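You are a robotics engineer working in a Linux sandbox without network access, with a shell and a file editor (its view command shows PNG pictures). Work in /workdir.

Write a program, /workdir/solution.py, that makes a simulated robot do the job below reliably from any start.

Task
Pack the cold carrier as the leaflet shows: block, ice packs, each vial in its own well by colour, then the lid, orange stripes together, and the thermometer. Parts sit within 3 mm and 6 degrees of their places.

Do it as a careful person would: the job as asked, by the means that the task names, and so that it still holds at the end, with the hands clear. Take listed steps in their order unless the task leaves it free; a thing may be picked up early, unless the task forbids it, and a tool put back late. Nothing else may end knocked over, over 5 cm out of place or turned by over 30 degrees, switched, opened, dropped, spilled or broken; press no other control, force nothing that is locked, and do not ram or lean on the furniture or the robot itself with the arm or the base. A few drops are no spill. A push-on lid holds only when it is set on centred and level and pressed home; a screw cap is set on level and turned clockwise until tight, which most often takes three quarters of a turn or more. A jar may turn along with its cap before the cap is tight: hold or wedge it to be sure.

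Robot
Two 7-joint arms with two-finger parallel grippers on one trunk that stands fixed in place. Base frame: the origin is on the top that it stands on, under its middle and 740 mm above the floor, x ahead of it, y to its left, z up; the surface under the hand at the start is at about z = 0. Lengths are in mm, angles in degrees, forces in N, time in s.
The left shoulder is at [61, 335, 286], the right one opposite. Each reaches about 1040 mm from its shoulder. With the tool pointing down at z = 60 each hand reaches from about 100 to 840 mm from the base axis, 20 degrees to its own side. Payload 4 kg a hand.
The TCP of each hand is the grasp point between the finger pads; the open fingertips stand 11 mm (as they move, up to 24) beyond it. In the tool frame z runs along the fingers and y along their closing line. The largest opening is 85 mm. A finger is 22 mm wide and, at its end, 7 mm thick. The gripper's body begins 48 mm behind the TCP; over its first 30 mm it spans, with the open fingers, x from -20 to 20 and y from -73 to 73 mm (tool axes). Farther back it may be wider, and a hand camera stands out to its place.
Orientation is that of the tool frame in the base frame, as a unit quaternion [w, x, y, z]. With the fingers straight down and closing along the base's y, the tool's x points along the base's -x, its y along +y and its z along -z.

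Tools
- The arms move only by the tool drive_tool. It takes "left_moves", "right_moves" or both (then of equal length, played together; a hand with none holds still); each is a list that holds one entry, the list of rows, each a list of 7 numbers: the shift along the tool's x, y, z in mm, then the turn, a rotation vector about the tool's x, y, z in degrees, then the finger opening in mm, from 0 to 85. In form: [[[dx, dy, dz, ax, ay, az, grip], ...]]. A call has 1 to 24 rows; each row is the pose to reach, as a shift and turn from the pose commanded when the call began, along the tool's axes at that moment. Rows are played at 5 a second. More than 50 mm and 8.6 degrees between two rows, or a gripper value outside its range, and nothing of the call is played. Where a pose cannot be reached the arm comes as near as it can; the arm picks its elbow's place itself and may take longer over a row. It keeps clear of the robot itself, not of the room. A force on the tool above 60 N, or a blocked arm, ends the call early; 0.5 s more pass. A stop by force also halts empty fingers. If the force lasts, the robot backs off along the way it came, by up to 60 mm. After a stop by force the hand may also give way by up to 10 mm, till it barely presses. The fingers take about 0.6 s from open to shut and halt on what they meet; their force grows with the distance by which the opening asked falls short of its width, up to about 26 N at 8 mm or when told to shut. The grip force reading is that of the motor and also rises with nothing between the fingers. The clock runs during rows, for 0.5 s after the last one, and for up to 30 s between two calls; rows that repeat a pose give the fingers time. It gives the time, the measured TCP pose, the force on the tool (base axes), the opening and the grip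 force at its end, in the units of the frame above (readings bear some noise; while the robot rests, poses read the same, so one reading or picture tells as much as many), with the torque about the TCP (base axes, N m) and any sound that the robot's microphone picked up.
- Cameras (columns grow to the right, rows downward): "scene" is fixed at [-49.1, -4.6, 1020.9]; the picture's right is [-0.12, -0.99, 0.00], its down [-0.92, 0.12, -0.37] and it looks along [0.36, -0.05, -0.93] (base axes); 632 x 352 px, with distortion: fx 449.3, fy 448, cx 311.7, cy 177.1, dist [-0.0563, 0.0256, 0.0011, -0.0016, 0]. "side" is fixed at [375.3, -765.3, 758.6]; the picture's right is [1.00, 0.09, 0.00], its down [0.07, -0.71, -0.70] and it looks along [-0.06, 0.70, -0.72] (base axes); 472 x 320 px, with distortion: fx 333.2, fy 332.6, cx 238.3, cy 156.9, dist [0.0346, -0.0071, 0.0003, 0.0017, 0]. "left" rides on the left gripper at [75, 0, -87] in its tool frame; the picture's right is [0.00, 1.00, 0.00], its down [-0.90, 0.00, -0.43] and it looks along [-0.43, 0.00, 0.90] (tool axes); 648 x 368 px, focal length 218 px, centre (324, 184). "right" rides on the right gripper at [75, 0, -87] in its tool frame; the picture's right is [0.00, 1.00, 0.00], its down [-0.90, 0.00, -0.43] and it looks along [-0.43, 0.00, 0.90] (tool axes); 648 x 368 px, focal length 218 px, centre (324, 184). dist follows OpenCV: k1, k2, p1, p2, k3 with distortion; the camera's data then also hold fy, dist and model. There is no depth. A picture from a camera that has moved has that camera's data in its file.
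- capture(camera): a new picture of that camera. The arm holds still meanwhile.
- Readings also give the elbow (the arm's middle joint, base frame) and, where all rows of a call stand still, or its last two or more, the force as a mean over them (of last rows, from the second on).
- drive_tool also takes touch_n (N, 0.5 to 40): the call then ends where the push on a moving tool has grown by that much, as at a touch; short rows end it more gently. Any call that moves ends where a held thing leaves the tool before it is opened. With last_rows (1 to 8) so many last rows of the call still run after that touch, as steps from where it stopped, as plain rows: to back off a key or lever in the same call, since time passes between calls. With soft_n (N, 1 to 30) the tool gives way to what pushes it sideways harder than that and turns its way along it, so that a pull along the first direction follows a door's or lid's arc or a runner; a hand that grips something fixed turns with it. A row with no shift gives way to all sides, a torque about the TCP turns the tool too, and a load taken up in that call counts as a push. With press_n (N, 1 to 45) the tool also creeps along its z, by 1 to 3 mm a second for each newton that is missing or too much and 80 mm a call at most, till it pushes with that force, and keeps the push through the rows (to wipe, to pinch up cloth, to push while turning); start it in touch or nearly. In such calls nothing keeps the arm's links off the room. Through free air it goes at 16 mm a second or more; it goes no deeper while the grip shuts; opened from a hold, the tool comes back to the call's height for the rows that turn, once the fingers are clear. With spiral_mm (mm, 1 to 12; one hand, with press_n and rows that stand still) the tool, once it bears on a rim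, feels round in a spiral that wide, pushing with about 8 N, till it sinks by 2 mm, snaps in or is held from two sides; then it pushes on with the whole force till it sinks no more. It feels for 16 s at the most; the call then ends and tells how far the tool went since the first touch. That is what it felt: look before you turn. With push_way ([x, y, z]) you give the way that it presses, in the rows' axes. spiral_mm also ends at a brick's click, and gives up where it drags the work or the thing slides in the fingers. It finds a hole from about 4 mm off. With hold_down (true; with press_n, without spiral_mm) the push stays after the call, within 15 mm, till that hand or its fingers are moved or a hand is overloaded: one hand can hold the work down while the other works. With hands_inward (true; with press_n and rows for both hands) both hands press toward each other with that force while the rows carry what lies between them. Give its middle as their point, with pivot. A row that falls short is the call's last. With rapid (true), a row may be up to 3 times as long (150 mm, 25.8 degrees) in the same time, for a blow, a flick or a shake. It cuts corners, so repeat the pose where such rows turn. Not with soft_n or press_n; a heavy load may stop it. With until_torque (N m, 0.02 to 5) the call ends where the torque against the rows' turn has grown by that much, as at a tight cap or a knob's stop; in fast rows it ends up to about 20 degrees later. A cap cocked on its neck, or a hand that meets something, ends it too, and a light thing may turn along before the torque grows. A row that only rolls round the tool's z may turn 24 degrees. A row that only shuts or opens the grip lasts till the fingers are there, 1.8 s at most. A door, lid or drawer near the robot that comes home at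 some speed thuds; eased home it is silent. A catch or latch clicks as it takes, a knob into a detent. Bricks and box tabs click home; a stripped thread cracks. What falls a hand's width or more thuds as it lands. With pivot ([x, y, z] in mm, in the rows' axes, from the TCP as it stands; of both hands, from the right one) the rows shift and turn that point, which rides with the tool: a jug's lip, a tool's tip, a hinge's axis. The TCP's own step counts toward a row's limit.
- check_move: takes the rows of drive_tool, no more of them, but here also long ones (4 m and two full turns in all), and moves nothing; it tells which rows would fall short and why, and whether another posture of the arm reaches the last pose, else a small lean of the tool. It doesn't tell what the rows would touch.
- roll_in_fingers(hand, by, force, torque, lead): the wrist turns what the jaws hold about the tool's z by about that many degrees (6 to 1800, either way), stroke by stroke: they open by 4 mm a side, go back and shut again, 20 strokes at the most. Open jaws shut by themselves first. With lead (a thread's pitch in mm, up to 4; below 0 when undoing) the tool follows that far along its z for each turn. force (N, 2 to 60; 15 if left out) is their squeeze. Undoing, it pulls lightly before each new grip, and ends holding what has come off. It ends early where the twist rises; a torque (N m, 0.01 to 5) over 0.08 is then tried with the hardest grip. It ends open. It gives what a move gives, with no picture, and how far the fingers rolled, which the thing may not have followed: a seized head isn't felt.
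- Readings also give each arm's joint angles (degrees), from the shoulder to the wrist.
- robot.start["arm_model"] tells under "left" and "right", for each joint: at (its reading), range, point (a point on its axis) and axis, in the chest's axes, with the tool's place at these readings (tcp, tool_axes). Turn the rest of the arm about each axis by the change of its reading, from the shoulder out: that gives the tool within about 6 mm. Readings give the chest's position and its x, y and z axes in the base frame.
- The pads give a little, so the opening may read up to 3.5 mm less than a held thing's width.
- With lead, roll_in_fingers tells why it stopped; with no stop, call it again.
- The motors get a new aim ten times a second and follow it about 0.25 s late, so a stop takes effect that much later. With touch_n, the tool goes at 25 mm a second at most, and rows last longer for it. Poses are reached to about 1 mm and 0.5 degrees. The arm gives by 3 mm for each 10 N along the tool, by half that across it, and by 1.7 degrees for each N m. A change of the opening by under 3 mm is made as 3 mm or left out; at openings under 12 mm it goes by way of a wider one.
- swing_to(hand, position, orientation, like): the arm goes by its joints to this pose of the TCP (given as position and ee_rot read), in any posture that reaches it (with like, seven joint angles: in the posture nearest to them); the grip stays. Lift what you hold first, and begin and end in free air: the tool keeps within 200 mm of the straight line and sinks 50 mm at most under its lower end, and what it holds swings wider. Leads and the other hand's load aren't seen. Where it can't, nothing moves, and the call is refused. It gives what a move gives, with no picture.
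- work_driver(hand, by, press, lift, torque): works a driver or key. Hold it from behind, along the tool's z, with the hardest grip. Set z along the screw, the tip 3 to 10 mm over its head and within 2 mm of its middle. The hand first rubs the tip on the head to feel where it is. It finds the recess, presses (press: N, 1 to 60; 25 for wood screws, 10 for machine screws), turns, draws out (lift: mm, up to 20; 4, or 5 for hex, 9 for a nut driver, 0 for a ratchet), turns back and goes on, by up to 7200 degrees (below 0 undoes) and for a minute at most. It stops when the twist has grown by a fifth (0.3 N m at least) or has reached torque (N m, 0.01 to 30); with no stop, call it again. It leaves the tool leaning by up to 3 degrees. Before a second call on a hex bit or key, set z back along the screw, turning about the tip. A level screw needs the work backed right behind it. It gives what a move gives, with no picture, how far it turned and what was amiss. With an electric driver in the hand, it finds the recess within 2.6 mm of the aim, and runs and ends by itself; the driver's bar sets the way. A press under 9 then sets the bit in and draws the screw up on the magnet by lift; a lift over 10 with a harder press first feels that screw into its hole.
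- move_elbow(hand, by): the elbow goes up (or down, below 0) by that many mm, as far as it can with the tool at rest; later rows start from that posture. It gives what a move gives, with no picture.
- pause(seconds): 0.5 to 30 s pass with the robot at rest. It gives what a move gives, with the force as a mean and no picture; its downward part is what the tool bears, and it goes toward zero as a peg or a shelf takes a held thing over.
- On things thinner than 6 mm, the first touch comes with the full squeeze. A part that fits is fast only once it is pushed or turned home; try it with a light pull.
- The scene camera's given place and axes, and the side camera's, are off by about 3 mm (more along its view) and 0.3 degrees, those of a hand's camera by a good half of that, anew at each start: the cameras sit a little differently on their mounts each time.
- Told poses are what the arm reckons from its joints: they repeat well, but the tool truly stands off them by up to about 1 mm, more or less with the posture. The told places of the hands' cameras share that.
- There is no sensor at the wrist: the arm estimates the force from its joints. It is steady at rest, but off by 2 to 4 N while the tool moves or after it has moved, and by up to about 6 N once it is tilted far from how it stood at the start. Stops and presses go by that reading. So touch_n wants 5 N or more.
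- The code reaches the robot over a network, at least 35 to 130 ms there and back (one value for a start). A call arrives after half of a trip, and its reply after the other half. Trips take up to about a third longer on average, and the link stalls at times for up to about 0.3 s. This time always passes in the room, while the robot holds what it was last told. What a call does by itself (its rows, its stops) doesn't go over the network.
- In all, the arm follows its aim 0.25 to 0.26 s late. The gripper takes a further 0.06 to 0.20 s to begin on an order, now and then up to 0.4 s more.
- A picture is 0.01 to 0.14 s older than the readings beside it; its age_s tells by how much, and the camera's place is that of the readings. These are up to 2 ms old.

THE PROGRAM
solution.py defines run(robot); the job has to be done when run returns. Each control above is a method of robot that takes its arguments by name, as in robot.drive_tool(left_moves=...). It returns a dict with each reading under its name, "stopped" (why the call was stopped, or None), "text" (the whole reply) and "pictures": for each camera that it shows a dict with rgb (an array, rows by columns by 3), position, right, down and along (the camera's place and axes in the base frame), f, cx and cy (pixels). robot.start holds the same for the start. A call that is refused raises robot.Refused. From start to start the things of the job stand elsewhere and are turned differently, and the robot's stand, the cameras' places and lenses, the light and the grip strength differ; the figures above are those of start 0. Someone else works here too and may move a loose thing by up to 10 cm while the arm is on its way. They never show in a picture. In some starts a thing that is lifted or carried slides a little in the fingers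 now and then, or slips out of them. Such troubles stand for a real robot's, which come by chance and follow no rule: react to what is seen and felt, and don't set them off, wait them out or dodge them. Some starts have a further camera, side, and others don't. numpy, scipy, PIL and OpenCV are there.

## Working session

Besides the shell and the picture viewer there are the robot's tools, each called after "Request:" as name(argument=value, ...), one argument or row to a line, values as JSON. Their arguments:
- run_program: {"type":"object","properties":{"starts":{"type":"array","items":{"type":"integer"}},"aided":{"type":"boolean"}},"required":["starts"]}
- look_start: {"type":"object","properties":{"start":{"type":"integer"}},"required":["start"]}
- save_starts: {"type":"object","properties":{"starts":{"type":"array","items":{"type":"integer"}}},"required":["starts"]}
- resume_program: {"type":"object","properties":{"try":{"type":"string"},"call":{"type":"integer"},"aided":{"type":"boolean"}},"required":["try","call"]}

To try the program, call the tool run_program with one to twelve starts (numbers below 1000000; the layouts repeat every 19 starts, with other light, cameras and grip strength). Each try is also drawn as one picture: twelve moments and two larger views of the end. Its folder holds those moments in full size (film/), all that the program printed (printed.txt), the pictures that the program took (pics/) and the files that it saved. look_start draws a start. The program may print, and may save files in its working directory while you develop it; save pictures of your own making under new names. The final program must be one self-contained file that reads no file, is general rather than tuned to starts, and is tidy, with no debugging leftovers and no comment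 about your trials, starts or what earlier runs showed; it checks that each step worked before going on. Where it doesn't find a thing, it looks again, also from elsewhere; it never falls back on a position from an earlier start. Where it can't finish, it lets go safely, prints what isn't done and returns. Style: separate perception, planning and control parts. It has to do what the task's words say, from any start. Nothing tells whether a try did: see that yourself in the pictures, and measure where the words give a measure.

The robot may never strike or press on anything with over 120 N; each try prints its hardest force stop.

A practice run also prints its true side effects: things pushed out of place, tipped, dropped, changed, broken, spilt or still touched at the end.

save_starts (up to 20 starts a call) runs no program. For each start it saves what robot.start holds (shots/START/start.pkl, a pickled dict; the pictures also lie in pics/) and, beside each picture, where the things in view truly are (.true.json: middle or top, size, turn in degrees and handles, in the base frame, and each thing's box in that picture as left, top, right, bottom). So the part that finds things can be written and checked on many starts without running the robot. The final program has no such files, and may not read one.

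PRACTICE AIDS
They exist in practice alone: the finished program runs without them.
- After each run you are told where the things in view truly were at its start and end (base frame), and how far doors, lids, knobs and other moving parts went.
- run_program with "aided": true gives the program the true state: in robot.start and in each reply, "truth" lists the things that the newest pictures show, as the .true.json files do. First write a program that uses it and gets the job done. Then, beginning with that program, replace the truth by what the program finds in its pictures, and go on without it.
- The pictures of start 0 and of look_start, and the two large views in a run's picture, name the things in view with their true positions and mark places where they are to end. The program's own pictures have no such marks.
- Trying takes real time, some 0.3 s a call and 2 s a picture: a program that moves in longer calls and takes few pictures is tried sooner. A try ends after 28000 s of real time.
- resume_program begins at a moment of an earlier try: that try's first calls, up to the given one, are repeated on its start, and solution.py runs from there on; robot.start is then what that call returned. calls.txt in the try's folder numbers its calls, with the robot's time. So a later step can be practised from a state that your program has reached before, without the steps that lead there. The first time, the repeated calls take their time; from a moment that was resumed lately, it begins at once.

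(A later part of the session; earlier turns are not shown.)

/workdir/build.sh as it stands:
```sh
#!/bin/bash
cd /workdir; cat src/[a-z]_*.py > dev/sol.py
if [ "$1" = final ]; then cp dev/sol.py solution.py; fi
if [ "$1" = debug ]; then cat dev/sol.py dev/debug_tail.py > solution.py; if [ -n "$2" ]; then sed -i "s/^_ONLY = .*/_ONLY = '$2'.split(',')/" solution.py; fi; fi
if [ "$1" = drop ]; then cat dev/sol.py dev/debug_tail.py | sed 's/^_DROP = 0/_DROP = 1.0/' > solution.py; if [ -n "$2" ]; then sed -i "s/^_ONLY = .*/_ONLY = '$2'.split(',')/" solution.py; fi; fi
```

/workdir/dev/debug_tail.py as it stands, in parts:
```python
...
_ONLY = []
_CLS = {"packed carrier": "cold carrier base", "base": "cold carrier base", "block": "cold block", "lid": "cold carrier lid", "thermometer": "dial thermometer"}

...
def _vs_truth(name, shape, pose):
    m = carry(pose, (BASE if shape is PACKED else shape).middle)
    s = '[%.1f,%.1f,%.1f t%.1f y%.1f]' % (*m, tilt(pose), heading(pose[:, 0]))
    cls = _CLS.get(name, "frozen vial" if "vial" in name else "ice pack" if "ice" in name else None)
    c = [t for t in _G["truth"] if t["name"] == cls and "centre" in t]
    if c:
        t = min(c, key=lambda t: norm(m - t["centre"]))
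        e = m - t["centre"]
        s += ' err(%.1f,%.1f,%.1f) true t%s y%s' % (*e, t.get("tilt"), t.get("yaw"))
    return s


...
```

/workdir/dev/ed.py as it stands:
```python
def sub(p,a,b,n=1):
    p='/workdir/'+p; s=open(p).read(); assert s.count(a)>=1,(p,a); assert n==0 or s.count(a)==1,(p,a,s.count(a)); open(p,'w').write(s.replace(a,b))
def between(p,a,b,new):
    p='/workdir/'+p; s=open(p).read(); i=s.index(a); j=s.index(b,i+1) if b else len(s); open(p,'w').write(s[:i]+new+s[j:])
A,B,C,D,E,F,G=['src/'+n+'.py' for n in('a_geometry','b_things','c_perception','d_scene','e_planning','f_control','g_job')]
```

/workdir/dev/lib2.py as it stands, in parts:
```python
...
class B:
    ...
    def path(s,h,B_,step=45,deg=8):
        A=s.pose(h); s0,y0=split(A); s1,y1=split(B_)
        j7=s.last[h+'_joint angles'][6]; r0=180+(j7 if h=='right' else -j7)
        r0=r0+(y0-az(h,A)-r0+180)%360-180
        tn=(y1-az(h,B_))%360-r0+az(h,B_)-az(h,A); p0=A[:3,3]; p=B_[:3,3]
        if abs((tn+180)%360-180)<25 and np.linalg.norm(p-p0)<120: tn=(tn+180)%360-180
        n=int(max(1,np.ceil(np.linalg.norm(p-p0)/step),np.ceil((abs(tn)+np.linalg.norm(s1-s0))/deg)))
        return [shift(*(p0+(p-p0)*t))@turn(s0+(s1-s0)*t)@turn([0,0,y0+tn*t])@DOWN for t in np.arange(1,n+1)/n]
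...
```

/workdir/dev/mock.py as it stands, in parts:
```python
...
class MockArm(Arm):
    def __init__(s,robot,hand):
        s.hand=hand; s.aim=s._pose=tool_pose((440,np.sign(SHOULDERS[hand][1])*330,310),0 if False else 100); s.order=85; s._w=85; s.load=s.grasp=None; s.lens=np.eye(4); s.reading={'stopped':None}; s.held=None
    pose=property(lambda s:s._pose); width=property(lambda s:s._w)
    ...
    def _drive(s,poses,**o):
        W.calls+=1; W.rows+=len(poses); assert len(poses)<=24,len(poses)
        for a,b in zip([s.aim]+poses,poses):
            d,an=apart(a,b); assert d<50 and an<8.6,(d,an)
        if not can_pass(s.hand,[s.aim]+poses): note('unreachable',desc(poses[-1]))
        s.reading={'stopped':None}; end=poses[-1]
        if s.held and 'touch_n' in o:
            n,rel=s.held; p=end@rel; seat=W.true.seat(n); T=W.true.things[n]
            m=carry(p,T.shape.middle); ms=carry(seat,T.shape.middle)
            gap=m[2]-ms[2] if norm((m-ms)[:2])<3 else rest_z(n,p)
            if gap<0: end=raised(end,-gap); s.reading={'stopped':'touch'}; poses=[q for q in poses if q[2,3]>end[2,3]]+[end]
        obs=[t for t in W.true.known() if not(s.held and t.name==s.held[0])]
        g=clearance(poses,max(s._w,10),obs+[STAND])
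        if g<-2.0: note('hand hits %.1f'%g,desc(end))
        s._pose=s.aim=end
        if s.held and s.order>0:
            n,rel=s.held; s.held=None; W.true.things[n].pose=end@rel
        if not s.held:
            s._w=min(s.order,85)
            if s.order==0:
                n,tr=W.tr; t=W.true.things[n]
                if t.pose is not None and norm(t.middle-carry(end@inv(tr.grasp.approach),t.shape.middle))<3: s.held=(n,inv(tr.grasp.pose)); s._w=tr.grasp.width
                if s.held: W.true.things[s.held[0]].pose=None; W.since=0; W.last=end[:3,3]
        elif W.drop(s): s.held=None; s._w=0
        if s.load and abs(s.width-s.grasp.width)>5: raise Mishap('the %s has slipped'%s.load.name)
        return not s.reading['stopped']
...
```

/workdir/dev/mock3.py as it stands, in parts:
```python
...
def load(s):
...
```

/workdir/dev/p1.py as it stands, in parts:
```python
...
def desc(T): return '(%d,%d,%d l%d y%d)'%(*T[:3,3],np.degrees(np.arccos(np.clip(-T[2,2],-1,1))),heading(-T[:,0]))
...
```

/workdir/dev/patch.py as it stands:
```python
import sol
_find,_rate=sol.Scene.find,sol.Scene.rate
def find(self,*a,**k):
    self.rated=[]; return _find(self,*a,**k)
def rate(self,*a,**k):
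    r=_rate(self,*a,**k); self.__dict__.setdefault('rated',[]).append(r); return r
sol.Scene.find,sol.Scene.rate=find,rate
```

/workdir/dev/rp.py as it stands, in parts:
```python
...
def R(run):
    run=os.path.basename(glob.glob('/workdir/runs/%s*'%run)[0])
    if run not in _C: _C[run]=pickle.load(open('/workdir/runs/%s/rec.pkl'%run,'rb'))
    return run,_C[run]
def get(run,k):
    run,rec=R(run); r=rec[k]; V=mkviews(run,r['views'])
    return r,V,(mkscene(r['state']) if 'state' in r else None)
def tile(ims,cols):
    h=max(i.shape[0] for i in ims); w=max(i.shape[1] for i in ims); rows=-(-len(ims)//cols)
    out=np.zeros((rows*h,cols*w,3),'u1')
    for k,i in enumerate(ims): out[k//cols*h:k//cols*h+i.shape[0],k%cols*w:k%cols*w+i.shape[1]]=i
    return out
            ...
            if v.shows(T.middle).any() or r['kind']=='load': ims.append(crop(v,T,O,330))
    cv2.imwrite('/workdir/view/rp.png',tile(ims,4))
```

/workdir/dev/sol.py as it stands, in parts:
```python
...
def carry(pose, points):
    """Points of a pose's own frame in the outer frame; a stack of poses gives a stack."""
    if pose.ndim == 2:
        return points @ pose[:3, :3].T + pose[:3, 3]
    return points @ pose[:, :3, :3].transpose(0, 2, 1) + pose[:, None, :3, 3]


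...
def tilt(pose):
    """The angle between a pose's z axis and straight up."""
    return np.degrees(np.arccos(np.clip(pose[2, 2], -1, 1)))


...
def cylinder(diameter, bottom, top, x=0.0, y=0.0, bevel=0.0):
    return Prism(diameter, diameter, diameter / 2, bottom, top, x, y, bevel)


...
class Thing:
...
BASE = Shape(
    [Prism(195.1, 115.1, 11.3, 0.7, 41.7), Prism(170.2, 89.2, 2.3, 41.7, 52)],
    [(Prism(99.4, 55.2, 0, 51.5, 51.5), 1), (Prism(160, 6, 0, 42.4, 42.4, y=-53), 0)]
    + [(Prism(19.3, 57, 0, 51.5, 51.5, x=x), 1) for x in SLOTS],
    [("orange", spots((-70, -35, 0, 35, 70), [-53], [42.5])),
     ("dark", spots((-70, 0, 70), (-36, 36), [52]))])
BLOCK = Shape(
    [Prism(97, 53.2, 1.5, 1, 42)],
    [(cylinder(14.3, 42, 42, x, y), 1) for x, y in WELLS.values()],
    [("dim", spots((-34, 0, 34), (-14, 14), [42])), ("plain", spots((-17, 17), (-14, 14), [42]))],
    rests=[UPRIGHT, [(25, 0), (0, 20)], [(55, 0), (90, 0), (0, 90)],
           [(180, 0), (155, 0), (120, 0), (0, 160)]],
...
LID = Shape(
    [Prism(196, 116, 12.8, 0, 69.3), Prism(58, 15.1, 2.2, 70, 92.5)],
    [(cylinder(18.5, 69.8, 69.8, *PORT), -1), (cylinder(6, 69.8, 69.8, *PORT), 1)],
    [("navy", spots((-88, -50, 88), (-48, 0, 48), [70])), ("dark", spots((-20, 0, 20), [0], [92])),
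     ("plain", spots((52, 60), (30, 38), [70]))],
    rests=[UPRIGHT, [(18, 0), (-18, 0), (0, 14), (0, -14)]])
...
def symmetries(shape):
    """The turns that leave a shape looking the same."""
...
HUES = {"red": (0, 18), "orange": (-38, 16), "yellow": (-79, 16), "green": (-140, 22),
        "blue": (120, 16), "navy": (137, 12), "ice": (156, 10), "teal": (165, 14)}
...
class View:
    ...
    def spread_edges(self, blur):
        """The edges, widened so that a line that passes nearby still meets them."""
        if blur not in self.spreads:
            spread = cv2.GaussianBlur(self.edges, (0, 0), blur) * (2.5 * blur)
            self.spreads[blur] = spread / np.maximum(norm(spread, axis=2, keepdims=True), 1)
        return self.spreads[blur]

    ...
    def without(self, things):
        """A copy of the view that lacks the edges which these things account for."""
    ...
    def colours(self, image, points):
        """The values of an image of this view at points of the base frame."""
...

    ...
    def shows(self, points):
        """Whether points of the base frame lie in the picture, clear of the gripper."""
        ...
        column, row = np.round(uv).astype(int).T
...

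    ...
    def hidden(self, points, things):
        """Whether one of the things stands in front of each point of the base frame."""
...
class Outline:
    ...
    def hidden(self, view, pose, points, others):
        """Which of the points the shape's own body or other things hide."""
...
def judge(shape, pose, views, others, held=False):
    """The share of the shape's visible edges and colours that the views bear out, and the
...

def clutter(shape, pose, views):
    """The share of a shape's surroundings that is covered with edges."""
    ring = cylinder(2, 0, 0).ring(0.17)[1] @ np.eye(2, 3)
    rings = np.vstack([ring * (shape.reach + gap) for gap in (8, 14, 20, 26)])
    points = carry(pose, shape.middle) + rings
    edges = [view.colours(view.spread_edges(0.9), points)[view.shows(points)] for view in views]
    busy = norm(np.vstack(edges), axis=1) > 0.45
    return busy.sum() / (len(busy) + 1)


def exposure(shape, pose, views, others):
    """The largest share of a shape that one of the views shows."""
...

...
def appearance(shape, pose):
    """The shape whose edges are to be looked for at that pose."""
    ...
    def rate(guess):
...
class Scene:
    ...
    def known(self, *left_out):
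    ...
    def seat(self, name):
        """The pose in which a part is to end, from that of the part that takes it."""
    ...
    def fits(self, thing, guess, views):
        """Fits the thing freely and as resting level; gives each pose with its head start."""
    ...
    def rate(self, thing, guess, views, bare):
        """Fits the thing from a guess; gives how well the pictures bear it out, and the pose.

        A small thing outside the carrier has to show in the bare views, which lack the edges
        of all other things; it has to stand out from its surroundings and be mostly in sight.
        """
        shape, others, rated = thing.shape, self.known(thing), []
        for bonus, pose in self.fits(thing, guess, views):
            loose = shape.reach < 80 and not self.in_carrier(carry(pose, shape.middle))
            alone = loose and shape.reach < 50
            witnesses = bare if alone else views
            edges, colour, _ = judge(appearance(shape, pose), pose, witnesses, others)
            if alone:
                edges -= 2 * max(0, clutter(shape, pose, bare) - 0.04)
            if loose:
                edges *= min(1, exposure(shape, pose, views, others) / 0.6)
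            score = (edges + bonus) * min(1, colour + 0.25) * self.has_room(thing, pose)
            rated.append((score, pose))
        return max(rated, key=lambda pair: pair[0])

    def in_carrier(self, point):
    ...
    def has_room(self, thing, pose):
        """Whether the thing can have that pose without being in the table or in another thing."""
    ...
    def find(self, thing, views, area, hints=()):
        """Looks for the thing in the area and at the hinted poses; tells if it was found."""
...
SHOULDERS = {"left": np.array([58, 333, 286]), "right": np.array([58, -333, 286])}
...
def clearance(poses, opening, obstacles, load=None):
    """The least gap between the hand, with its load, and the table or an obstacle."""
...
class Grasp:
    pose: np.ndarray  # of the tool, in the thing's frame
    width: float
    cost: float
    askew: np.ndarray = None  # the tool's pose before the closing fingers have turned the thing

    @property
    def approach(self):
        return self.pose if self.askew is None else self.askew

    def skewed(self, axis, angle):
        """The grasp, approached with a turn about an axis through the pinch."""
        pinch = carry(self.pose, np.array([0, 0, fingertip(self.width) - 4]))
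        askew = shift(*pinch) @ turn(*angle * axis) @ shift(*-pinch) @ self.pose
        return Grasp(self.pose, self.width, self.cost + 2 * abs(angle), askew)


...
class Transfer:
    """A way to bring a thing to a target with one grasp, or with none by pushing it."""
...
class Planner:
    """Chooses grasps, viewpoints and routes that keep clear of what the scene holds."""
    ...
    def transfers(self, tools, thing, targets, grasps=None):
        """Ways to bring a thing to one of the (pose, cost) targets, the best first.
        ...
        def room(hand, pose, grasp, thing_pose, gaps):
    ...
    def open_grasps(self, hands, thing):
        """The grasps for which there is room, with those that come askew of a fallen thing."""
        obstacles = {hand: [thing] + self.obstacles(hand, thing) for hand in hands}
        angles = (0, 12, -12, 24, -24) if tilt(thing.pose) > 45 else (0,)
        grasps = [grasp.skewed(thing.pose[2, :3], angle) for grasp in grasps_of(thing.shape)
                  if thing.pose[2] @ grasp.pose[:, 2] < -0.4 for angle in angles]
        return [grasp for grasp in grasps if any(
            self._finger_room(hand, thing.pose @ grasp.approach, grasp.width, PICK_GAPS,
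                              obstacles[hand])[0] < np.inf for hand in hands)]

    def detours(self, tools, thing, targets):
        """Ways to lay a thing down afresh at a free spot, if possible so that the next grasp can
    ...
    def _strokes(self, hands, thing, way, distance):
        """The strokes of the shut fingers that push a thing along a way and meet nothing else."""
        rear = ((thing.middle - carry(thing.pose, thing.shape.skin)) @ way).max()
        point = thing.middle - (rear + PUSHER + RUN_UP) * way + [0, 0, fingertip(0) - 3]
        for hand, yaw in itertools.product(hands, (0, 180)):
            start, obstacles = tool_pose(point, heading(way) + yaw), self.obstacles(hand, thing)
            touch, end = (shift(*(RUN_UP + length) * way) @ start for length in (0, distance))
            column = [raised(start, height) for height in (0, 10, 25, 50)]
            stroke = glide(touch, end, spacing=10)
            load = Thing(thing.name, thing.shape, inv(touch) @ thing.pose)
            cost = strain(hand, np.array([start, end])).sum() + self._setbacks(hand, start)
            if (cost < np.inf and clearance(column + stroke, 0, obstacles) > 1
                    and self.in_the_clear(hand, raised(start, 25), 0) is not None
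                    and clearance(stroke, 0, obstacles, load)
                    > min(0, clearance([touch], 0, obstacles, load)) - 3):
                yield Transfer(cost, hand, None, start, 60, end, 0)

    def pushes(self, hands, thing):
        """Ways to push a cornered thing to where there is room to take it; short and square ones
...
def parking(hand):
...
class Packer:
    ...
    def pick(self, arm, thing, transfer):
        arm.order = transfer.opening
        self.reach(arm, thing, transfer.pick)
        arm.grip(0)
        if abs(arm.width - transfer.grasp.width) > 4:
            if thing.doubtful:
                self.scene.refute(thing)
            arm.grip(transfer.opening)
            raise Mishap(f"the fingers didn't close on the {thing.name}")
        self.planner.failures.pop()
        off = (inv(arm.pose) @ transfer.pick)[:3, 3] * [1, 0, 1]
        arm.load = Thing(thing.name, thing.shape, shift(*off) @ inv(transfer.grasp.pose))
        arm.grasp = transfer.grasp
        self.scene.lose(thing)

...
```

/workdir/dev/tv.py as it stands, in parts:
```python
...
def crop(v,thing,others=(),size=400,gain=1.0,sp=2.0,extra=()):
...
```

```bash
cd /workdir && f(){ sed -n "$2" runs/$1/log.txt | grep -v '^  #[0-9]* [0-9]*s [lr] n[0-9]* ([^)]*) g[0-9]* w[0-9.]* F\[[^]]*\] j\[[^]]*\] *$' | grep -v "touch_n': [79]} *$" | sed 's/ j\[[^]]*\]//' | cut -c1-${3:-190}; }; f 044_start300 283,335p; echo; sed -n 102,175p runs/044_start303/log.txt | grep -v "g[678][0-9] " | sed 's/ j\[[^]]*\]//' | cut -c1-190 | head -36; echo;  sed -n 173,235p runs/044_start301/log.txt | grep -v "g[678][0-9] " | sed 's/ j\[[^]]*\]//' | cut -c1-190 | head -36
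```

```text
!! MISHAP the green vial has slipped
== recover 
== carry_out green vial
== seek green vial
find[43] green vial ok 0.35/0.22 hint 0.00 [352.0,-151.4,6.3 t90.0 y-5.0] err(1.0,-0.4,-0.7) true t89 y85.0 DOUBT  3.7s
== inspect right green vial 
find[44] green vial NOT FOUND 0.08/0.02 hint 0.03 [351.8,-153.0,6.5 t90.1 y91.9] err(0.8,-2.0,-0.5) true t89 y85.0  2.6s
!! MISHAP the green vial is not where it was
== recover 
== carry_out green vial
== seek green vial
find[45] green vial NOT FOUND 0.23/0.18 hint 0.00 [375.8,-153.2,6.2 t90.0 y-88.2] err(24.8,-2.2,-0.8) true t89 y85.0  3.4s
find[46] green vial NOT FOUND 0.13/0.09 hint 0.00 [375.2,-153.3,6.0 t90.0 y-95.0] err(24.2,-2.3,-1.0) true t89 y85.0  9.7s
  #424 check: right hand would fall short: row 7, 8, 9 (row 7: joint 1 at its end (1 is at the shoulder); short by 24.0 mm and 0.0 degrees; another posture of the arm reaches the last pose)
  #425 check: right hand would fall short: row 9, 10, 11, 12, 13 (row 9: joint 1 at its end (1 is at the shoulder); short by 14.0 mm and 0.0 degrees; another posture of the arm reaches the l
  #426 check: right hand would fall short: row 11, 12, 13, 14, 15 (row 11: joint 1 at its end (1 is at the shoulder); short by 41.0 mm and 1.0 degrees; another posture of the arm reaches the
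  #427 check: right hand would fall short: row 11, 12, 13, 14, 15 (row 11: joint 1 at its end (1 is at the shoulder); short by 25.0 mm and 0.0 degrees; another posture of the arm reaches the

  #123 151s l n1 (319.2,234.9,172.7 l0 y109) g0 w0.0 F[-2, 0, 2] 
!! MISHAP the first ice pack has slipped
== recover 
  #124 152s l n4 (319.2,235.3,233.0 l0 y109) g0 w0.0 F[1, -2, 1] 
== carry_out first ice pack
== seek first ice pack
find[24] first ice pack ok 0.63/0.14 hint 0.00 [359.2,291.1,24.5 t90.0 y65.2] err(0.2,0.1,-0.5) true t90 y-18.0  1.9s
== inspect left first ice pack 
find[25] first ice pack ok 0.61/0.24 hint 0.61 [359.1,291.0,24.3 t90.1 y14.5] err(0.1,0.0,-0.7) true t90 y-18.0  0.6s
== pick left first ice pack c288 pick(359.1,291.0,39.2 l0 y-125) place(460.0,-80.0,38.8 l0 y-135) o78/70
  #147 184s l n1 (358.7,291.3,39.9 l0 y-125) g0 w61.9 F[-1, -1, 2] 
!! MISHAP the fingers didn't close on the first ice pack
== recover 
== carry_out first ice pack
== inspect right first ice pack 
find[26] first ice pack ok 0.55/0.40 hint 0.34 [359.2,292.0,24.3 t90.0 y49.8] err(-0.8,-0.0,-0.7) true t90 y-23.0  1.0s
== pick right first ice pack c283 pick(359.2,292.0,39.2 l0 y-125) place(460.0,-80.0,38.8 l0 y135) o78/70
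  #163 217s r n1 (359.4,292.5,39.7 l0 y-125) g0 w61.9 F[1, -1, 0] 
!! MISHAP the fingers didn't close on the first ice pack
== recover 
== carry_out first ice pack
== inspect left first ice pack 
find[27] first ice pack ok 0.57/0.12 hint 0.57 [360.3,291.9,24.3 t90.0 y-178.0] err(0.3,-0.1,-0.7) true t90 y-35.0  0.6s
== pick left first ice pack c276 pick(360.3,291.9,39.2 l0 y55) place(460.0,-80.0,38.8 l0 y45) o78/70
  #180 251s l n1 (359.7,292.2,39.9 l0 y56) g0 w61.9 F[1, -1, 1] 
!! MISHAP the fingers didn't close on the first ice pack
== recover 
== carry_out first ice pack
== inspect right first ice pack 
find[28] first ice pack ok 0.59/0.24 hint 0.59 [359.4,292.2,24.3 t90.0 y39.0] err(-0.6,0.2,-0.7) true t90 y-35.0  0.6s
== pick right first ice pack c323 pick(359.4,292.2,39.2 l0 y-125) place(460.0,-80.0,38.8 l0 y135) o78/70
  #197 288s r n1 (359.6,293.3,39.7 l0 y-125) g0 w61.6 F[1, 0, 0] 
!! MISHAP the fingers didn't close on the first ice pack
== recover 

  #205 224s l n1 (316.0,236.6,175.5 l9 y174) g0 w0.0 F[1, 0, 0] 
!! MISHAP the second ice pack has slipped
== recover 
  #206 226s l n4 (315.7,237.4,235.3 l9 y174) g0 w0.0 F[1, 0, 0] 
== carry_out second ice pack
== seek second ice pack
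find[31] second ice pack ok 0.77/0.21 hint 0.00 [310.9,231.2,23.7 t90.0 y-173.3] err(-0.1,1.2,-1.3) true t90 y-72.0  1.8s
== inspect left second ice pack 
find[32] second ice pack ok 0.79/0.15 hint 0.79 [311.1,231.1,23.6 t90.0 y-99.9] err(0.1,1.1,-1.4) true t90 y-72.0  0.6s
== pick left second ice pack c255 pick(312.1,201.7,38.0 l45 y85) place(234.4,-100.0,62.6 l45 y0) o78/70
  #229 260s l n1 (312.9,201.1,39.1 l45 y85) g0 w60.5 F[0, 1, 0] 
!! MISHAP the fingers didn't close on the second ice pack
== recover 
== carry_out second ice pack
== inspect left second ice pack 
find[33] second ice pack ok 0.80/0.16 hint 0.80 [311.5,231.5,23.6 t90.1 y-97.1] err(-0.5,0.5,-1.4) true t90 y-38.0  0.6s
== pick left second ice pack c296 pick(312.5,202.1,38.0 l45 y84) place(234.4,-100.0,62.6 l45 y0) o78/70
  #242 287s l n1 (312.6,201.5,38.8 l45 y85) g0 w60.5 F[1, 0, -1] 
!! MISHAP the fingers didn't close on the second ice pack
== recover 
== carry_out second ice pack
== inspect right second ice pack 
find[34] second ice pack ok 0.76/0.28 hint 0.76 [312.0,230.9,23.6 t90.0 y-34.9] err(-0.0,-0.1,-1.4) true t90 y-39.0  0.6s
== pick right second ice pack c240 pick(313.1,204.0,39.0 l35 y-95) place(440.0,-515.3,60.0 l55 y90) o78/70
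  #259 326s r n1 (313.2,204.2,38.6 l35 y-96) g0 w60.8 F[0, 2, -1] 
!! MISHAP the fingers didn't close on the second ice pack
== recover 
== carry_out second ice pack
== inspect left second ice pack 
find[35] second ice pack ok 0.82/0.19 hint 0.82 [311.5,230.6,23.6 t90.0 y-114.4] err(-0.5,0.6,-1.4) true t90 y-13.0  0.6s
== pick left second ice pack c303 pick(311.5,230.6,38.5 l0 y96) place(320.0,220.0,38.4 l0 y45) o71/70
```

```bash
cd /workdir/dev && cat > t2.py <<'E'
from rp import *
ims=[]
for k in (43,44):
    r,V,S=get('044_start300',k); th=S.things['green vial']; O=S.known(th); bare=[v.without(O) for v in V]
    if k==43: S.find(th,V,r['area']); p=th.pose
    sc,q=S.rate(th,p,V,bare); sh=th.shape
    print(k,round(sc,2),'full',np.round(judge(sh,p,V,O),2),'bare',np.round(judge(sh,p,bare,O),2),'clutter',round(clutter(sh,p,bare),2),'expo',round(exposure(sh,p,V,O),2),[v.eye.round() for v in V])
    for v in V: ims+= [crop(v,Thing('b',sh,p),O,300)]
    if k==44: ims+=[cv2.resize(v.rgb[:,140:508,::-1].astype('u1'),(300,300)) for v in V]
cv2.imwrite('/workdir/view/rp.png',tile(ims,4))
E
OMP_NUM_THREADS=1 python3 t2.py; grep -n "no room over" -B22 ../runs/044_start302/log.txt | grep -v "^[0-9]*-  #" | cut -c1-190; grep -n "NOT FOUND" -B3 -A3 ../runs/044_start30[23]/log.txt | grep "find" | cut -c22-200
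```

```text
43 0.29 full [  0.35   1.   282.39] bare [2.7000e-01 1.0000e+00 2.8239e+02] clutter 0.04 expo 1.0 [array([ 363., -173.,  276.]), array([ 473., -172.,  276.]), array([472., -31., 277.]), array([362., -32., 277.])]
44 0.03 full [  0.38   0.99 268.71] bare [2.0000e-01 9.9000e-01 2.6871e+02] clutter 0.16 expo 1.0 [array([ 407., -301.,  223.]), array([ 338., -294.,  222.])]
504-== let_go left 
507-== carry_out black vial
508-== inspect left black vial 
512-find[76] black vial ok 0.60/0.22 hint 0.60 [339.2,-219.7,21.6 t90.0 y44.9] err(0.2,0.3,-0.4) true t89 y134.0  1.5s
513-== pick left black vial c159 pick(359.2,-199.8,41.4 l45 y45) place(198.2,-61.2,95.7 l45 y101) o35/27
518-== insert left black vial
523-load[77] kept 0.37 slid 0.44 foot moved [-0.1  0.4  0.5] turn [-0.  -0.3  0. ] [193.6,-41.7,117.9 t0.5 y-78.6] err(-0.4,-0.7,-0.1) true t1 y157.0 0.1s
524-find[78] base NOT FOUND 0.26/0.21 hint 0.21 [205.7,-36.2,25.8 t0.1 y-33.2] err(4.7,-5.2,-0.2) true t0 y-33.0  0.8s
525:!! MISHAP there is no room over the carrier
log.txt:373:find[55] base NOT FOUND 0.28/0.21 hint 0.28 [201.5,-31.2,26.7 t0.3 y-32.9] err(0.5,-0.2,0.7) true t0 y-33.0  0.6s
log.txt:524:find[78] base NOT FOUND 0.26/0.21 hint 0.21 [205.7,-36.2,25.8 t0.1 y-33.2] err(4.7,-5.2,-0.2) true t0 y-33.0  0.8s
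log.txt-588-find[77] base ok 0.61/0.30 hint 0.60 [328.4,189.6,25.3 t0.4 y-175.2] err(0.4,-0.4,-0.7) true t0 y-175.0  0.6s
log.txt:589:find[78] black vial NOT FOUND 0.22/0.00 hint 0.22 [328.0,205.0,75.6 t19.0 y79.1] err(1.0,1.0,10.6) true t0 y-167.0  0.1s
log.txt-590-find[79] black vial ok 0.59/0.31 hint 0.22 [327.8,203.5,64.8 t0.0 y-175.5] err(0.8,-0.5,-0.2) true t0 y-167.0  1.6s
```

View /workdir/view/rp.png

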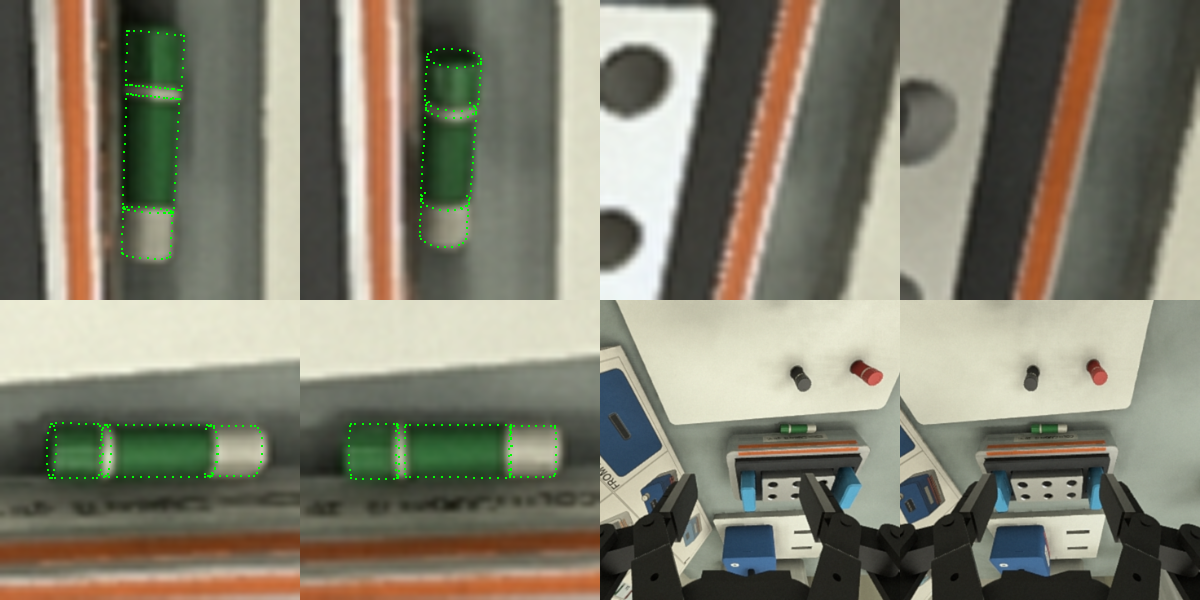

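```bash
cd /workdir/dev && cat > ph.py <<'E'
"""features of true and phantom candidates of the small things"""
from rp import *
def clutter2(shape,pose,views,others):
    ring = cylinder(2, 0, 0).ring(0.17)[1] @ np.eye(2, 3)
    rings = np.vstack([ring * (shape.reach + gap) for gap in (8, 14, 20, 26)])
    points = carry(pose, shape.middle) + rings
    others=[o for o in others if o.shape in (BASE,LID,BLOCK)]
    edges = [view.colours(view.spread_edges(0.9), points)[view.shows(points)&~view.hidden(points,others)] for view in views]
    busy = norm(np.vstack(edges), axis=1) > 0.45
    return busy.sum() / (len(busy) + 1)
def feats(S,th,p,V,bare):
    O=S.known(th); sh=appearance(th.shape,p); f,c,_=judge(sh,p,V,O); b=judge(sh,p,bare,O)[0]
    return dict(full=f,bare=b,col=c,cl=clutter(th.shape,p,bare),cl2=clutter2(th.shape,p,bare,O),ex=exposure(th.shape,p,V,O),room=S.has_room(th,p),inc=S.in_carrier(carry(p,th.shape.middle)),m=carry(p,th.shape.middle),t=tilt(p))
out=[]
runs=[os.path.basename(d) for a in sys.argv[3:] for d in sorted(glob.glob('/workdir/runs/%s*'%a))][int(sys.argv[1])::2]
for run in runs:
    _,rec=R(run); cache={}; seen={}
    for k,r in enumerate(rec):
        if r['kind']!='find' or not r['area'] or not('vial' in r['name'] or 'ice' in r['name'] or 'therm' in r['name']): continue
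        seen[r['name']]=seen.get(r['name'],0)+1
        if seen[r['name']]>4: continue
        try: r,V,S=get(run,k)
        except Exception: continue
        th=S.things[r['name']]; th.refuted=[]; O=S.known(th); bare=[v.without(O) for v in V]
        cls="frozen vial" if 'vial' in th.name else 'ice pack' if 'ice' in th.name else 'dial thermometer'
        C=np.array([t['centre'] for t in r['truth'] if t['name']==cls] or [[0,0,0]])
        S.find(th,V,r['area'],r['hints']); cand=list(S.rated)
        if th.pose is not None:
            th.refuted=[th.middle]; best=th.middle; S.find(th,V,r['area']); cand+=S.rated
        done=[]
        for sc,p in sorted(cand,key=lambda q:-q[0]):
            m=carry(p,th.shape.middle)
            if any(norm(m-d)<6 for d in done) or not S.has_room(th,p): continue
            done.append(m); d=norm(C-m,axis=1).min()
            if 4<d<35: continue
            f=feats(S,th,p,V,bare)
            if d<=4 or f['full']*min(1,f['col']+.25)>0.15: out.append(dict(run=run,k=k,name=th.name,true=d<=4,sc=sc,nv=len(V),**f))
    pickle.dump(out,open('/tmp/ph_%s_%s.pkl'%(sys.argv[2],sys.argv[1]),'wb'))
E
export OMP_NUM_THREADS=1 OPENBLAS_NUM_THREADS=1; (timeout 560 python3 ph.py 0 a 044 > /tmp/o0 2>&1 & timeout 560 python3 ph.py 1 a 044 > /tmp/o1 2>&1; wait; cat /tmp/o0 /tmp/o1 | tail); ls -la /tmp/ph_*
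```

```text
-rw-r--r-- 1 agent agent 25749 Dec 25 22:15 /tmp/ph_a_0.pkl
-rw-r--r-- 1 agent agent 49427 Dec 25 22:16 /tmp/ph_a_1.pkl
```

```bash
cd /workdir/dev && export OMP_NUM_THREADS=1 OPENBLAS_NUM_THREADS=1; (timeout 570 python3 ph.py 0 b 031 032 033 > /tmp/o0 2>&1 & timeout 570 python3 ph.py 1 b 031 032 033 > /tmp/o1 2>&1; wait; cat /tmp/o0 /tmp/o1 | tail); cat > ph2.py <<'E'
import pickle,glob,numpy as np
D=[d for f in glob.glob('/tmp/ph_*.pkl') for d in pickle.load(open(f,'rb'))]
D=[d for d in D if not d['inc']]
viv=lambda d:not any(w in d['name'] for w in('white','black','therm'))
def old(d): return (d['bare']-2*max(0,d['cl']-.04))*min(1,d['ex']/.6)*min(1,d['col']+.25)
def c2(d): return (d['bare']-2*max(0,d['cl2']-.04))*min(1,d['ex']/.6)*min(1,d['col']+.25)
def full(d): return d['full']*min(1,d['ex']/.6)*min(1,d['col']+.25)
def mean2(d): return ((d['full']+d['bare'])/2-2*max(0,d['cl2']-.04))*min(1,d['ex']/.6)*min(1,d['col']+.25)
def vv(d): return full(d) if d['col']>.85 else old(d)
for v in (True,False):
    T=[d for d in D if d['true'] and viv(d)==v and old(d)>-1 and d['col']>.5]; P=[d for d in D if not d['true'] and viv(d)==v]
    print('vivid',v,len(T),len(P),len(set((d['run'],d['k']) for d in D if viv(d)==v)))
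    for f in (old,c2,mean2,full,vv):
        t=np.array([f(d) for d in T]); p=np.array([f(d) for d in P])
        print('  ',f.__name__,'true<.22,.28,.35:',[(t<x).sum() for x in(.22,.28,.35)],'phantom>.22,.28,.35:',[(p>x).sum() for x in(.22,.28,.35)])
    for L,key in((T,old),(P,lambda d:-(vv if v else mean2)(d))):
        for d in sorted(L,key=key)[:7]: print('     ',d['true'],d['run'][-3:],d['k'],d['name'],d['m'].round(),'t%d'%d['t'],' '.join('%s %.2f'%(k,d[k]) for k in('full','bare','col','cl','cl2','ex')),d['nv'])
E
python3 ph2.py | sed 's/np.int64//g'
```

```text
vivid True 133 40 126
   old true<.22,.28,.35: [(1), (6), (9)] phantom>.22,.28,.35: [(2), (1), (0)]
   c2 true<.22,.28,.35: [(1), (6), (10)] phantom>.22,.28,.35: [(2), (0), (0)]
   mean2 true<.22,.28,.35: [(0), (4), (5)] phantom>.22,.28,.35: [(3), (0), (0)]
   full true<.22,.28,.35: [(0), (1), (2)] phantom>.22,.28,.35: [(4), (1), (0)]
   vv true<.22,.28,.35: [(0), (1), (2)] phantom>.22,.28,.35: [(2), (1), (0)]
      True 300 44 green vial [ 352. -153.    6.] t90 full 0.33 bare 0.17 col 0.99 cl 0.13 cl2 0.03 ex 1.00 2
      True 302 38 green vial [  86. -116.    6.] t90 full 0.23 bare 0.23 col 0.87 cl 0.00 cl2 0.00 ex 1.00 4
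      True 138 9 green vial [ 393. -478.   26.] t0 full 0.39 bare 0.39 col 0.99 cl 0.11 cl2 0.11 ex 1.00 12
      True 300 43 green vial [ 352. -151.    6.] t90 full 0.35 bare 0.27 col 1.00 cl 0.04 cl2 0.05 ex 1.00 4
      True 302 68 yellow vial [ 219. -446.   26.] t179 full 0.46 bare 0.27 col 0.97 cl 0.01 cl2 0.01 ex 1.00 2
      True 138 11 yellow vial [ 356. -470.   26.] t179 full 0.39 bare 0.39 col 0.90 cl 0.09 cl2 0.09 ex 1.00 12
      True 303 64 yellow vial [400. 284.  21.] t89 full 0.43 bare 0.28 col 0.99 cl 0.01 cl2 0.01 ex 0.98 4
      False 300 35 second ice pack [416. -27.  16.] t74 full 0.32 bare 0.32 col 0.90 cl 0.04 cl2 0.06 ex 0.56 4
      False 303 25 first ice pack [324. 269.  20.] t72 full 0.29 bare 0.24 col 0.67 cl 0.04 cl2 0.03 ex 0.80 2
      False 303 25 first ice pack [376. 302.  57.] t0 full 0.27 bare 0.23 col 0.68 cl 0.02 cl2 0.02 ex 0.95 2
      False 301 60 yellow vial [292. -42.  32.] t155 full 0.22 bare 0.18 col 0.62 cl 0.02 cl2 0.03 ex 0.89 2
      False 135 60 blue vial [556. -46.  22.] t120 full 0.16 bare 0.00 col 0.90 cl 0.03 cl2 0.03 ex 0.58 4
      False 300 35 second ice pack [439.  23.  38.] t2 full 0.15 bare 0.15 col 0.80 cl 0.04 cl2 0.04 ex 1.00 4
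      False 137 26 second ice pack [339. 342. 113.] t0 full 0.21 bare 0.22 col 0.53 cl 0.04 cl2 0.04 ex 0.54 2
vivid False 63 270 65
   old true<.22,.28,.35: [(0), (0), (0)] phantom>.22,.28,.35: [(34), (9), (1)]
   c2 true<.22,.28,.35: [(0), (0), (0)] phantom>.22,.28,.35: [(34), (9), (1)]
   mean2 true<.22,.28,.35: [(0), (0), (0)] phantom>.22,.28,.35: [(34), (9), (1)]
   full true<.22,.28,.35: [(0), (0), (0)] phantom>.22,.28,.35: [(55), (11), (1)]
   vv true<.22,.28,.35: [(0), (0), (0)] phantom>.22,.28,.35: [(55), (11), (1)]
      True 138 38 thermometer [ 461. -386.   28.] t0 full 0.55 bare 0.46 col 1.00 cl 0.01 cl2 0.01 ex 0.48 2
      True 135 15 white vial [221. -98.   8.] t93 full 0.44 bare 0.37 col 1.00 cl 0.00 cl2 0.00 ex 0.97 12
      True 303 93 thermometer [ 592. -138.   15.] t89 full 0.38 bare 0.38 col 1.00 cl 0.03 cl2 0.03 ex 1.00 2
      True 135 71 thermometer [419. -81.  32.] t89 full 0.41 bare 0.41 col 1.00 cl 0.02 cl2 0.02 ex 1.00 2
      True 302 74 black vial [ 227. -188.   22.] t90 full 0.48 bare 0.41 col 0.84 cl 0.03 cl2 0.03 ex 1.00 4
      True 135 44 white vial [220. -99.   6.] t89 full 0.50 bare 0.41 col 1.00 cl 0.02 cl2 0.02 ex 1.00 2
      True 138 12 black vial [ 361. -232.   29.] t0 full 0.43 bare 0.43 col 0.97 cl 0.05 cl2 0.03 ex 0.81 12
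      False 303 72 black vial [304. -32.  21.] t140 full 0.36 bare 0.36 col 1.00 cl 0.02 cl2 0.02 ex 0.59 2
      False 135 70 thermometer [ 481. -186.   23.] t61 full 0.33 bare 0.33 col 1.00 cl 0.00 cl2 0.00 ex 0.73 2
      False 301 53 white vial [318. 135.  37.] t90 full 0.48 bare 0.48 col 0.43 cl 0.00 cl2 0.00 ex 0.84 2
      False 135 54 black vial [295. -35.  23.] t165 full 0.34 bare 0.34 col 0.90 cl 0.01 cl2 0.01 ex 0.56 2
      False 303 58 white vial [ 370. -174.   24.] t171 full 0.34 bare 0.34 col 1.00 cl 0.00 cl2 0.00 ex 0.56 2
      False 136 65 thermometer [ 442. -382.   22.] t63 full 0.30 bare 0.30 col 1.00 cl 0.01 cl2 0.01 ex 0.62 2
      False 301 53 white vial [330. 138.  35.] t65 full 0.29 bare 0.29 col 1.00 cl 0.01 cl2 0.01 ex 1.00 2
```

```bash
cd /workdir/dev && cat > e1.py <<'E'
from ed import *
between(D,'''        A small thing outside the carrier has''','''            score = (edges + bonus)''','''        A small thing outside the carrier has to be mostly in sight. If it has no vivid colour, it
        also has to stand out from its surroundings, and to show in the bare views, which lack the
        edges of all other things.
        """
        shape, others, rated = thing.shape, self.known(thing), []
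        drab = shape.reach < 50 and not any(colour in HUES for colour, _ in shape.patches)
        for bonus, pose in self.fits(thing, guess, views):
            edges, colour, _ = judge(appearance(shape, pose), pose, views, others)
            if shape.reach < 80 and not self.in_carrier(carry(pose, shape.middle)):
                if drab:
                    edges = (edges + judge(appearance(shape, pose), pose, bare, others)[0]) / 2
                    edges -= 2 * max(0, clutter(shape, pose, bare, others) - 0.04)
                edges *= min(1, exposure(shape, pose, views, others) / 0.6)
''')
between(C,'''def clutter(''','''    busy = norm(np.vstack(edges)''','''def clutter(shape, pose, views, others):
    """The share of a shape's surroundings that is covered with edges, apart from other parts."""
    ring = cylinder(2, 0, 0).ring(0.17)[1] @ np.eye(2, 3)
    rings = np.vstack([ring * (shape.reach + gap) for gap in (8, 14, 20, 26)])
    points = carry(pose, shape.middle) + rings
    parts = [other for other in others if other.shape in (BASE, BLOCK, LID)]
    edges = [view.colours(view.spread_edges(0.9), points)[
        view.shows(points) & ~view.hidden(points, parts)] for view in views]
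''')
sub(E,'''"""The grasps for which there is room, with those that come askew of a fallen thing."""''','''"""The grasps for which there is room. Narrow ones may come askew of a fallen thing."""''')
sub(E,'''< -0.4 for angle in angles]''','''< -0.4
                  for angle in (angles if grasp.width < 16 else (0,))]''')
E
python3 e1.py; ../build.sh drop; awk 'length>100' sol.py; cat > t2.py <<'E'
from rp import *
from p1 import desc
r,V,S=get('044_start300',44); th=S.things['green vial']; print(S.find(th,V,r['area'],r['hints']),max(s for s,_ in S.rated),th.middle)
P=Planner(S); tools={h:parking(h) for h in SHOULDERS}
tg=[(S.seat(th.name)@t,0) for t in symmetries(th.shape)]
def show(th,tg):
  for nm,it in (('direct',lambda:P.transfers(tools,th,tg)),('detour',lambda:P.detours(tools,th,tg)),('push',lambda:P.pushes(tools,th))):
    t=time.time(); tr=next(it(),None); print(nm,tr and (tr.hand,round(tr.cost),desc(tr.pick),desc(tr.place),tr.opening),'%.1fs'%(time.time()-t))
show(th,tg)
for run,k in(('044_start303',25),('044_start301',32)):
    r,V,S=get(run,k); th=S.things[r['name']]; S.find(th,V,r['area'],r['hints']); P=Planner(S)
    show(th,[(S.seat(th.name)@t,0) for t in symmetries(th.shape)])
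E
OMP_NUM_THREADS=1 python3 t2.py
```

```text
True 0.4616612298634554 [ 352.67711993 -151.40290286    6.01654488]
direct None 0.1s
detour ('right', 301, '(351,-163,22 l15 y85)', '(467,-240,40 l0 y-180)', 72) 19.3s
push None 7.5s
direct None 0.0s
detour None 0.0s
push None 4.4s
direct None 0.0s
detour ('right', 266, '(311,231,38 l0 y-83)', '(320,240,38 l0 y-135)', 71) 9.9s
push ('right', 50, '(357,236,44 l0 y6)', '(320,232,44 l0 y6)', 60) 0.1s
```

```bash
cd /workdir/dev && cat > e1.py <<'E'
from ed import *
sub(E,'''"""The grasps for which there is room. Narrow ones may come askew of a fallen thing."""''','''"""The grasps for which there is room, with those that come askew of a fallen thing."""''')
sub(E,'''< -0.4
                  for angle in (angles if grasp.width < 16 else (0,))]''','''< -0.4 for angle in angles]''')
sub(E,'''turned the thing

''','''turned the thing
    slack: float = 0.0        # by how much the grip is wider if they don't turn it

''')
sub(E,'''        return Grasp(self.pose, self.width, self.cost + 2 * abs(angle), askew)
''','''        cost = self.cost + abs(angle) * max(2, self.width / 8)
        slack = 22 * np.sin(np.radians(abs(angle))) + self.width / np.cos(np.radians(angle))
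        return Grasp(self.pose, self.width, cost, askew, slack - self.width)
''')
sub(E,'''itertools.product(hands, (0, 180)):''','''itertools.product(hands, (0, 180, 90, -90)):''')
sub(E,'''            if (cost < np.inf and clearance(column + stroke, 0, obstacles) > 1
''','''            if (cost < np.inf and clearance(column, 0, [thing]) > 1
                    and clearance(column + stroke, 0, obstacles) > 1
''')
sub(E,'''yield Transfer(cost, hand, None''','''yield Transfer(cost + yaw % 180, hand, None''')
sub(G,'''        if abs(arm.width - transfer.grasp.width) > 4:''','''        excess = arm.width - transfer.grasp.width
        if not -4 <= excess <= 4 + transfer.grasp.slack:''')
sub(G,'''        arm.grasp = transfer.grasp
''','''        arm.grasp = transfer.grasp if excess <= 4 else Grasp(transfer.grasp.pose, arm.width, 0)
''')
E
python3 e1.py; ../build.sh drop; awk 'length>100' sol.py; OMP_NUM_THREADS=1 python3 t2.py; grep -n "grasp\.pose\|arm.grasp\|self.grasp" sol.py
```

```text
True 0.4616612298634554 [ 352.67711993 -151.40290286    6.01654488]
direct None 0.1s
detour ('right', 301, '(351,-163,22 l15 y85)', '(467,-240,40 l0 y-180)', 72) 20.3s
push None 15.5s
direct None 0.0s
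detour ('left', 374, '(359,291,39 l0 y-136)', '(460,-80,38 l0 y-135)', 71) 7.6s
push ('left', 126, '(417,276,45 l0 y-103)', '(381,285,45 l0 y-103)', 60) 2.6s
direct None 0.0s
detour ('left', 263, '(312,204,38 l34 y84)', '(444,-240,74 l54 y-180)', 78) 9.6s
push ('right', 50, '(357,236,44 l0 y6)', '(320,232,44 l0 y6)', 60) 0.6s
1449:        pose = turned @ grasp.pose
1599:        places = np.array([pose for pose, _ in targets])[:, None] @ [grasp.pose for grasp in grasps]
1685:                  if thing.pose[2] @ grasp.pose[:, 2] < -0.4 for angle in angles]
1771:        self.grasp = None
1786:        return self.grasp.width if self.load else min(self.order, 85)
1808:        if self.load and abs(self.width - self.grasp.width) > 5:
2136:        arm.load = Thing(thing.name, thing.shape, shift(*off) @ inv(transfer.grasp.pose))
2137:        arm.grasp = transfer.grasp if excess <= 4 else Grasp(transfer.grasp.pose, arm.width, 0)
2143:        grasp = Grasp(inv(arm.load.pose), arm.grasp.width, 0)
2277:            arm.grasp = Grasp(arm.grasp.pose, arm.width, 0)
2281:            ways = list(self.planner.ways_out(arm.hand, arm.aim, arm.load, arm.grasp.width))
```

```bash
cd /workdir/dev && cat > e1.py <<'E'
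from ed import *
sub(E,'''< -0.4 for angle in angles]''','''< -0.4
                  for angle in (angles if grasp.width < 16 else angles[:3])]''')
sub(F,'''        self.grasp = None
''','''        self.span = 0            # the load's width between the fingers
''')
sub(F,'self.grasp.width','self.span',0)
sub(G,'''        arm.grasp = transfer.grasp if excess <= 4 else Grasp(transfer.grasp.pose, arm.width, 0)
''','''        arm.span = transfer.grasp.width if excess <= 4 else arm.width
''')
sub(G,'''            arm.grasp = Grasp(arm.grasp.pose, arm.width, 0)
''','''            arm.span = arm.width
''')
sub(G,'arm.grasp.width','arm.span',0)
sub('dev/mock.py','s.load=s.grasp=None','s.load=None; s.span=0')
sub('dev/mock.py','s.grasp.width','s.span')
E
python3 e1.py; ../build.sh drop; awk 'length>100' sol.py; OMP_NUM_THREADS=1 python3 t2.py | tail -6; grep -n "arm.grasp\|self.grasp" sol.py debug_tail.py; sed -n '/def clear_hand/,/def leave/p' sol.py
```

```text
direct None 0.0s
detour ('left', 374, '(359,291,39 l0 y-136)', '(460,-80,38 l0 y-135)', 71) 8.0s
push ('left', 133, '(417,276,45 l0 y-103)', '(352,292,45 l0 y-103)', 60) 4.8s
direct None 0.0s
detour ('left', 263, '(312,204,38 l34 y84)', '(444,-240,74 l54 y-180)', 78) 10.2s
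push ('right', 50, '(357,236,44 l0 y6)', '(320,232,44 l0 y6)', 60) 0.3s
    def clear_hand(self, arm, attempt):
        if arm.load and arm.width < 2:
            thing = self.scene.things[arm.load.name]
            thing.last_place, arm.load = carry(arm.pose @ arm.load.pose, thing.shape.middle), None
        if arm.load:
            arm.span = arm.width
        if arm.pose[2, 3] < 200:
            arm.rise(60)
        if arm.load:
            ways = list(self.planner.ways_out(arm.hand, arm.aim, arm.load, arm.span))
            if not ways:
                raise Mishap(f"there is no place for the {arm.load.name}")
            self.set_down(arm, ways[attempt % len(ways)])

    def leave(self):
```

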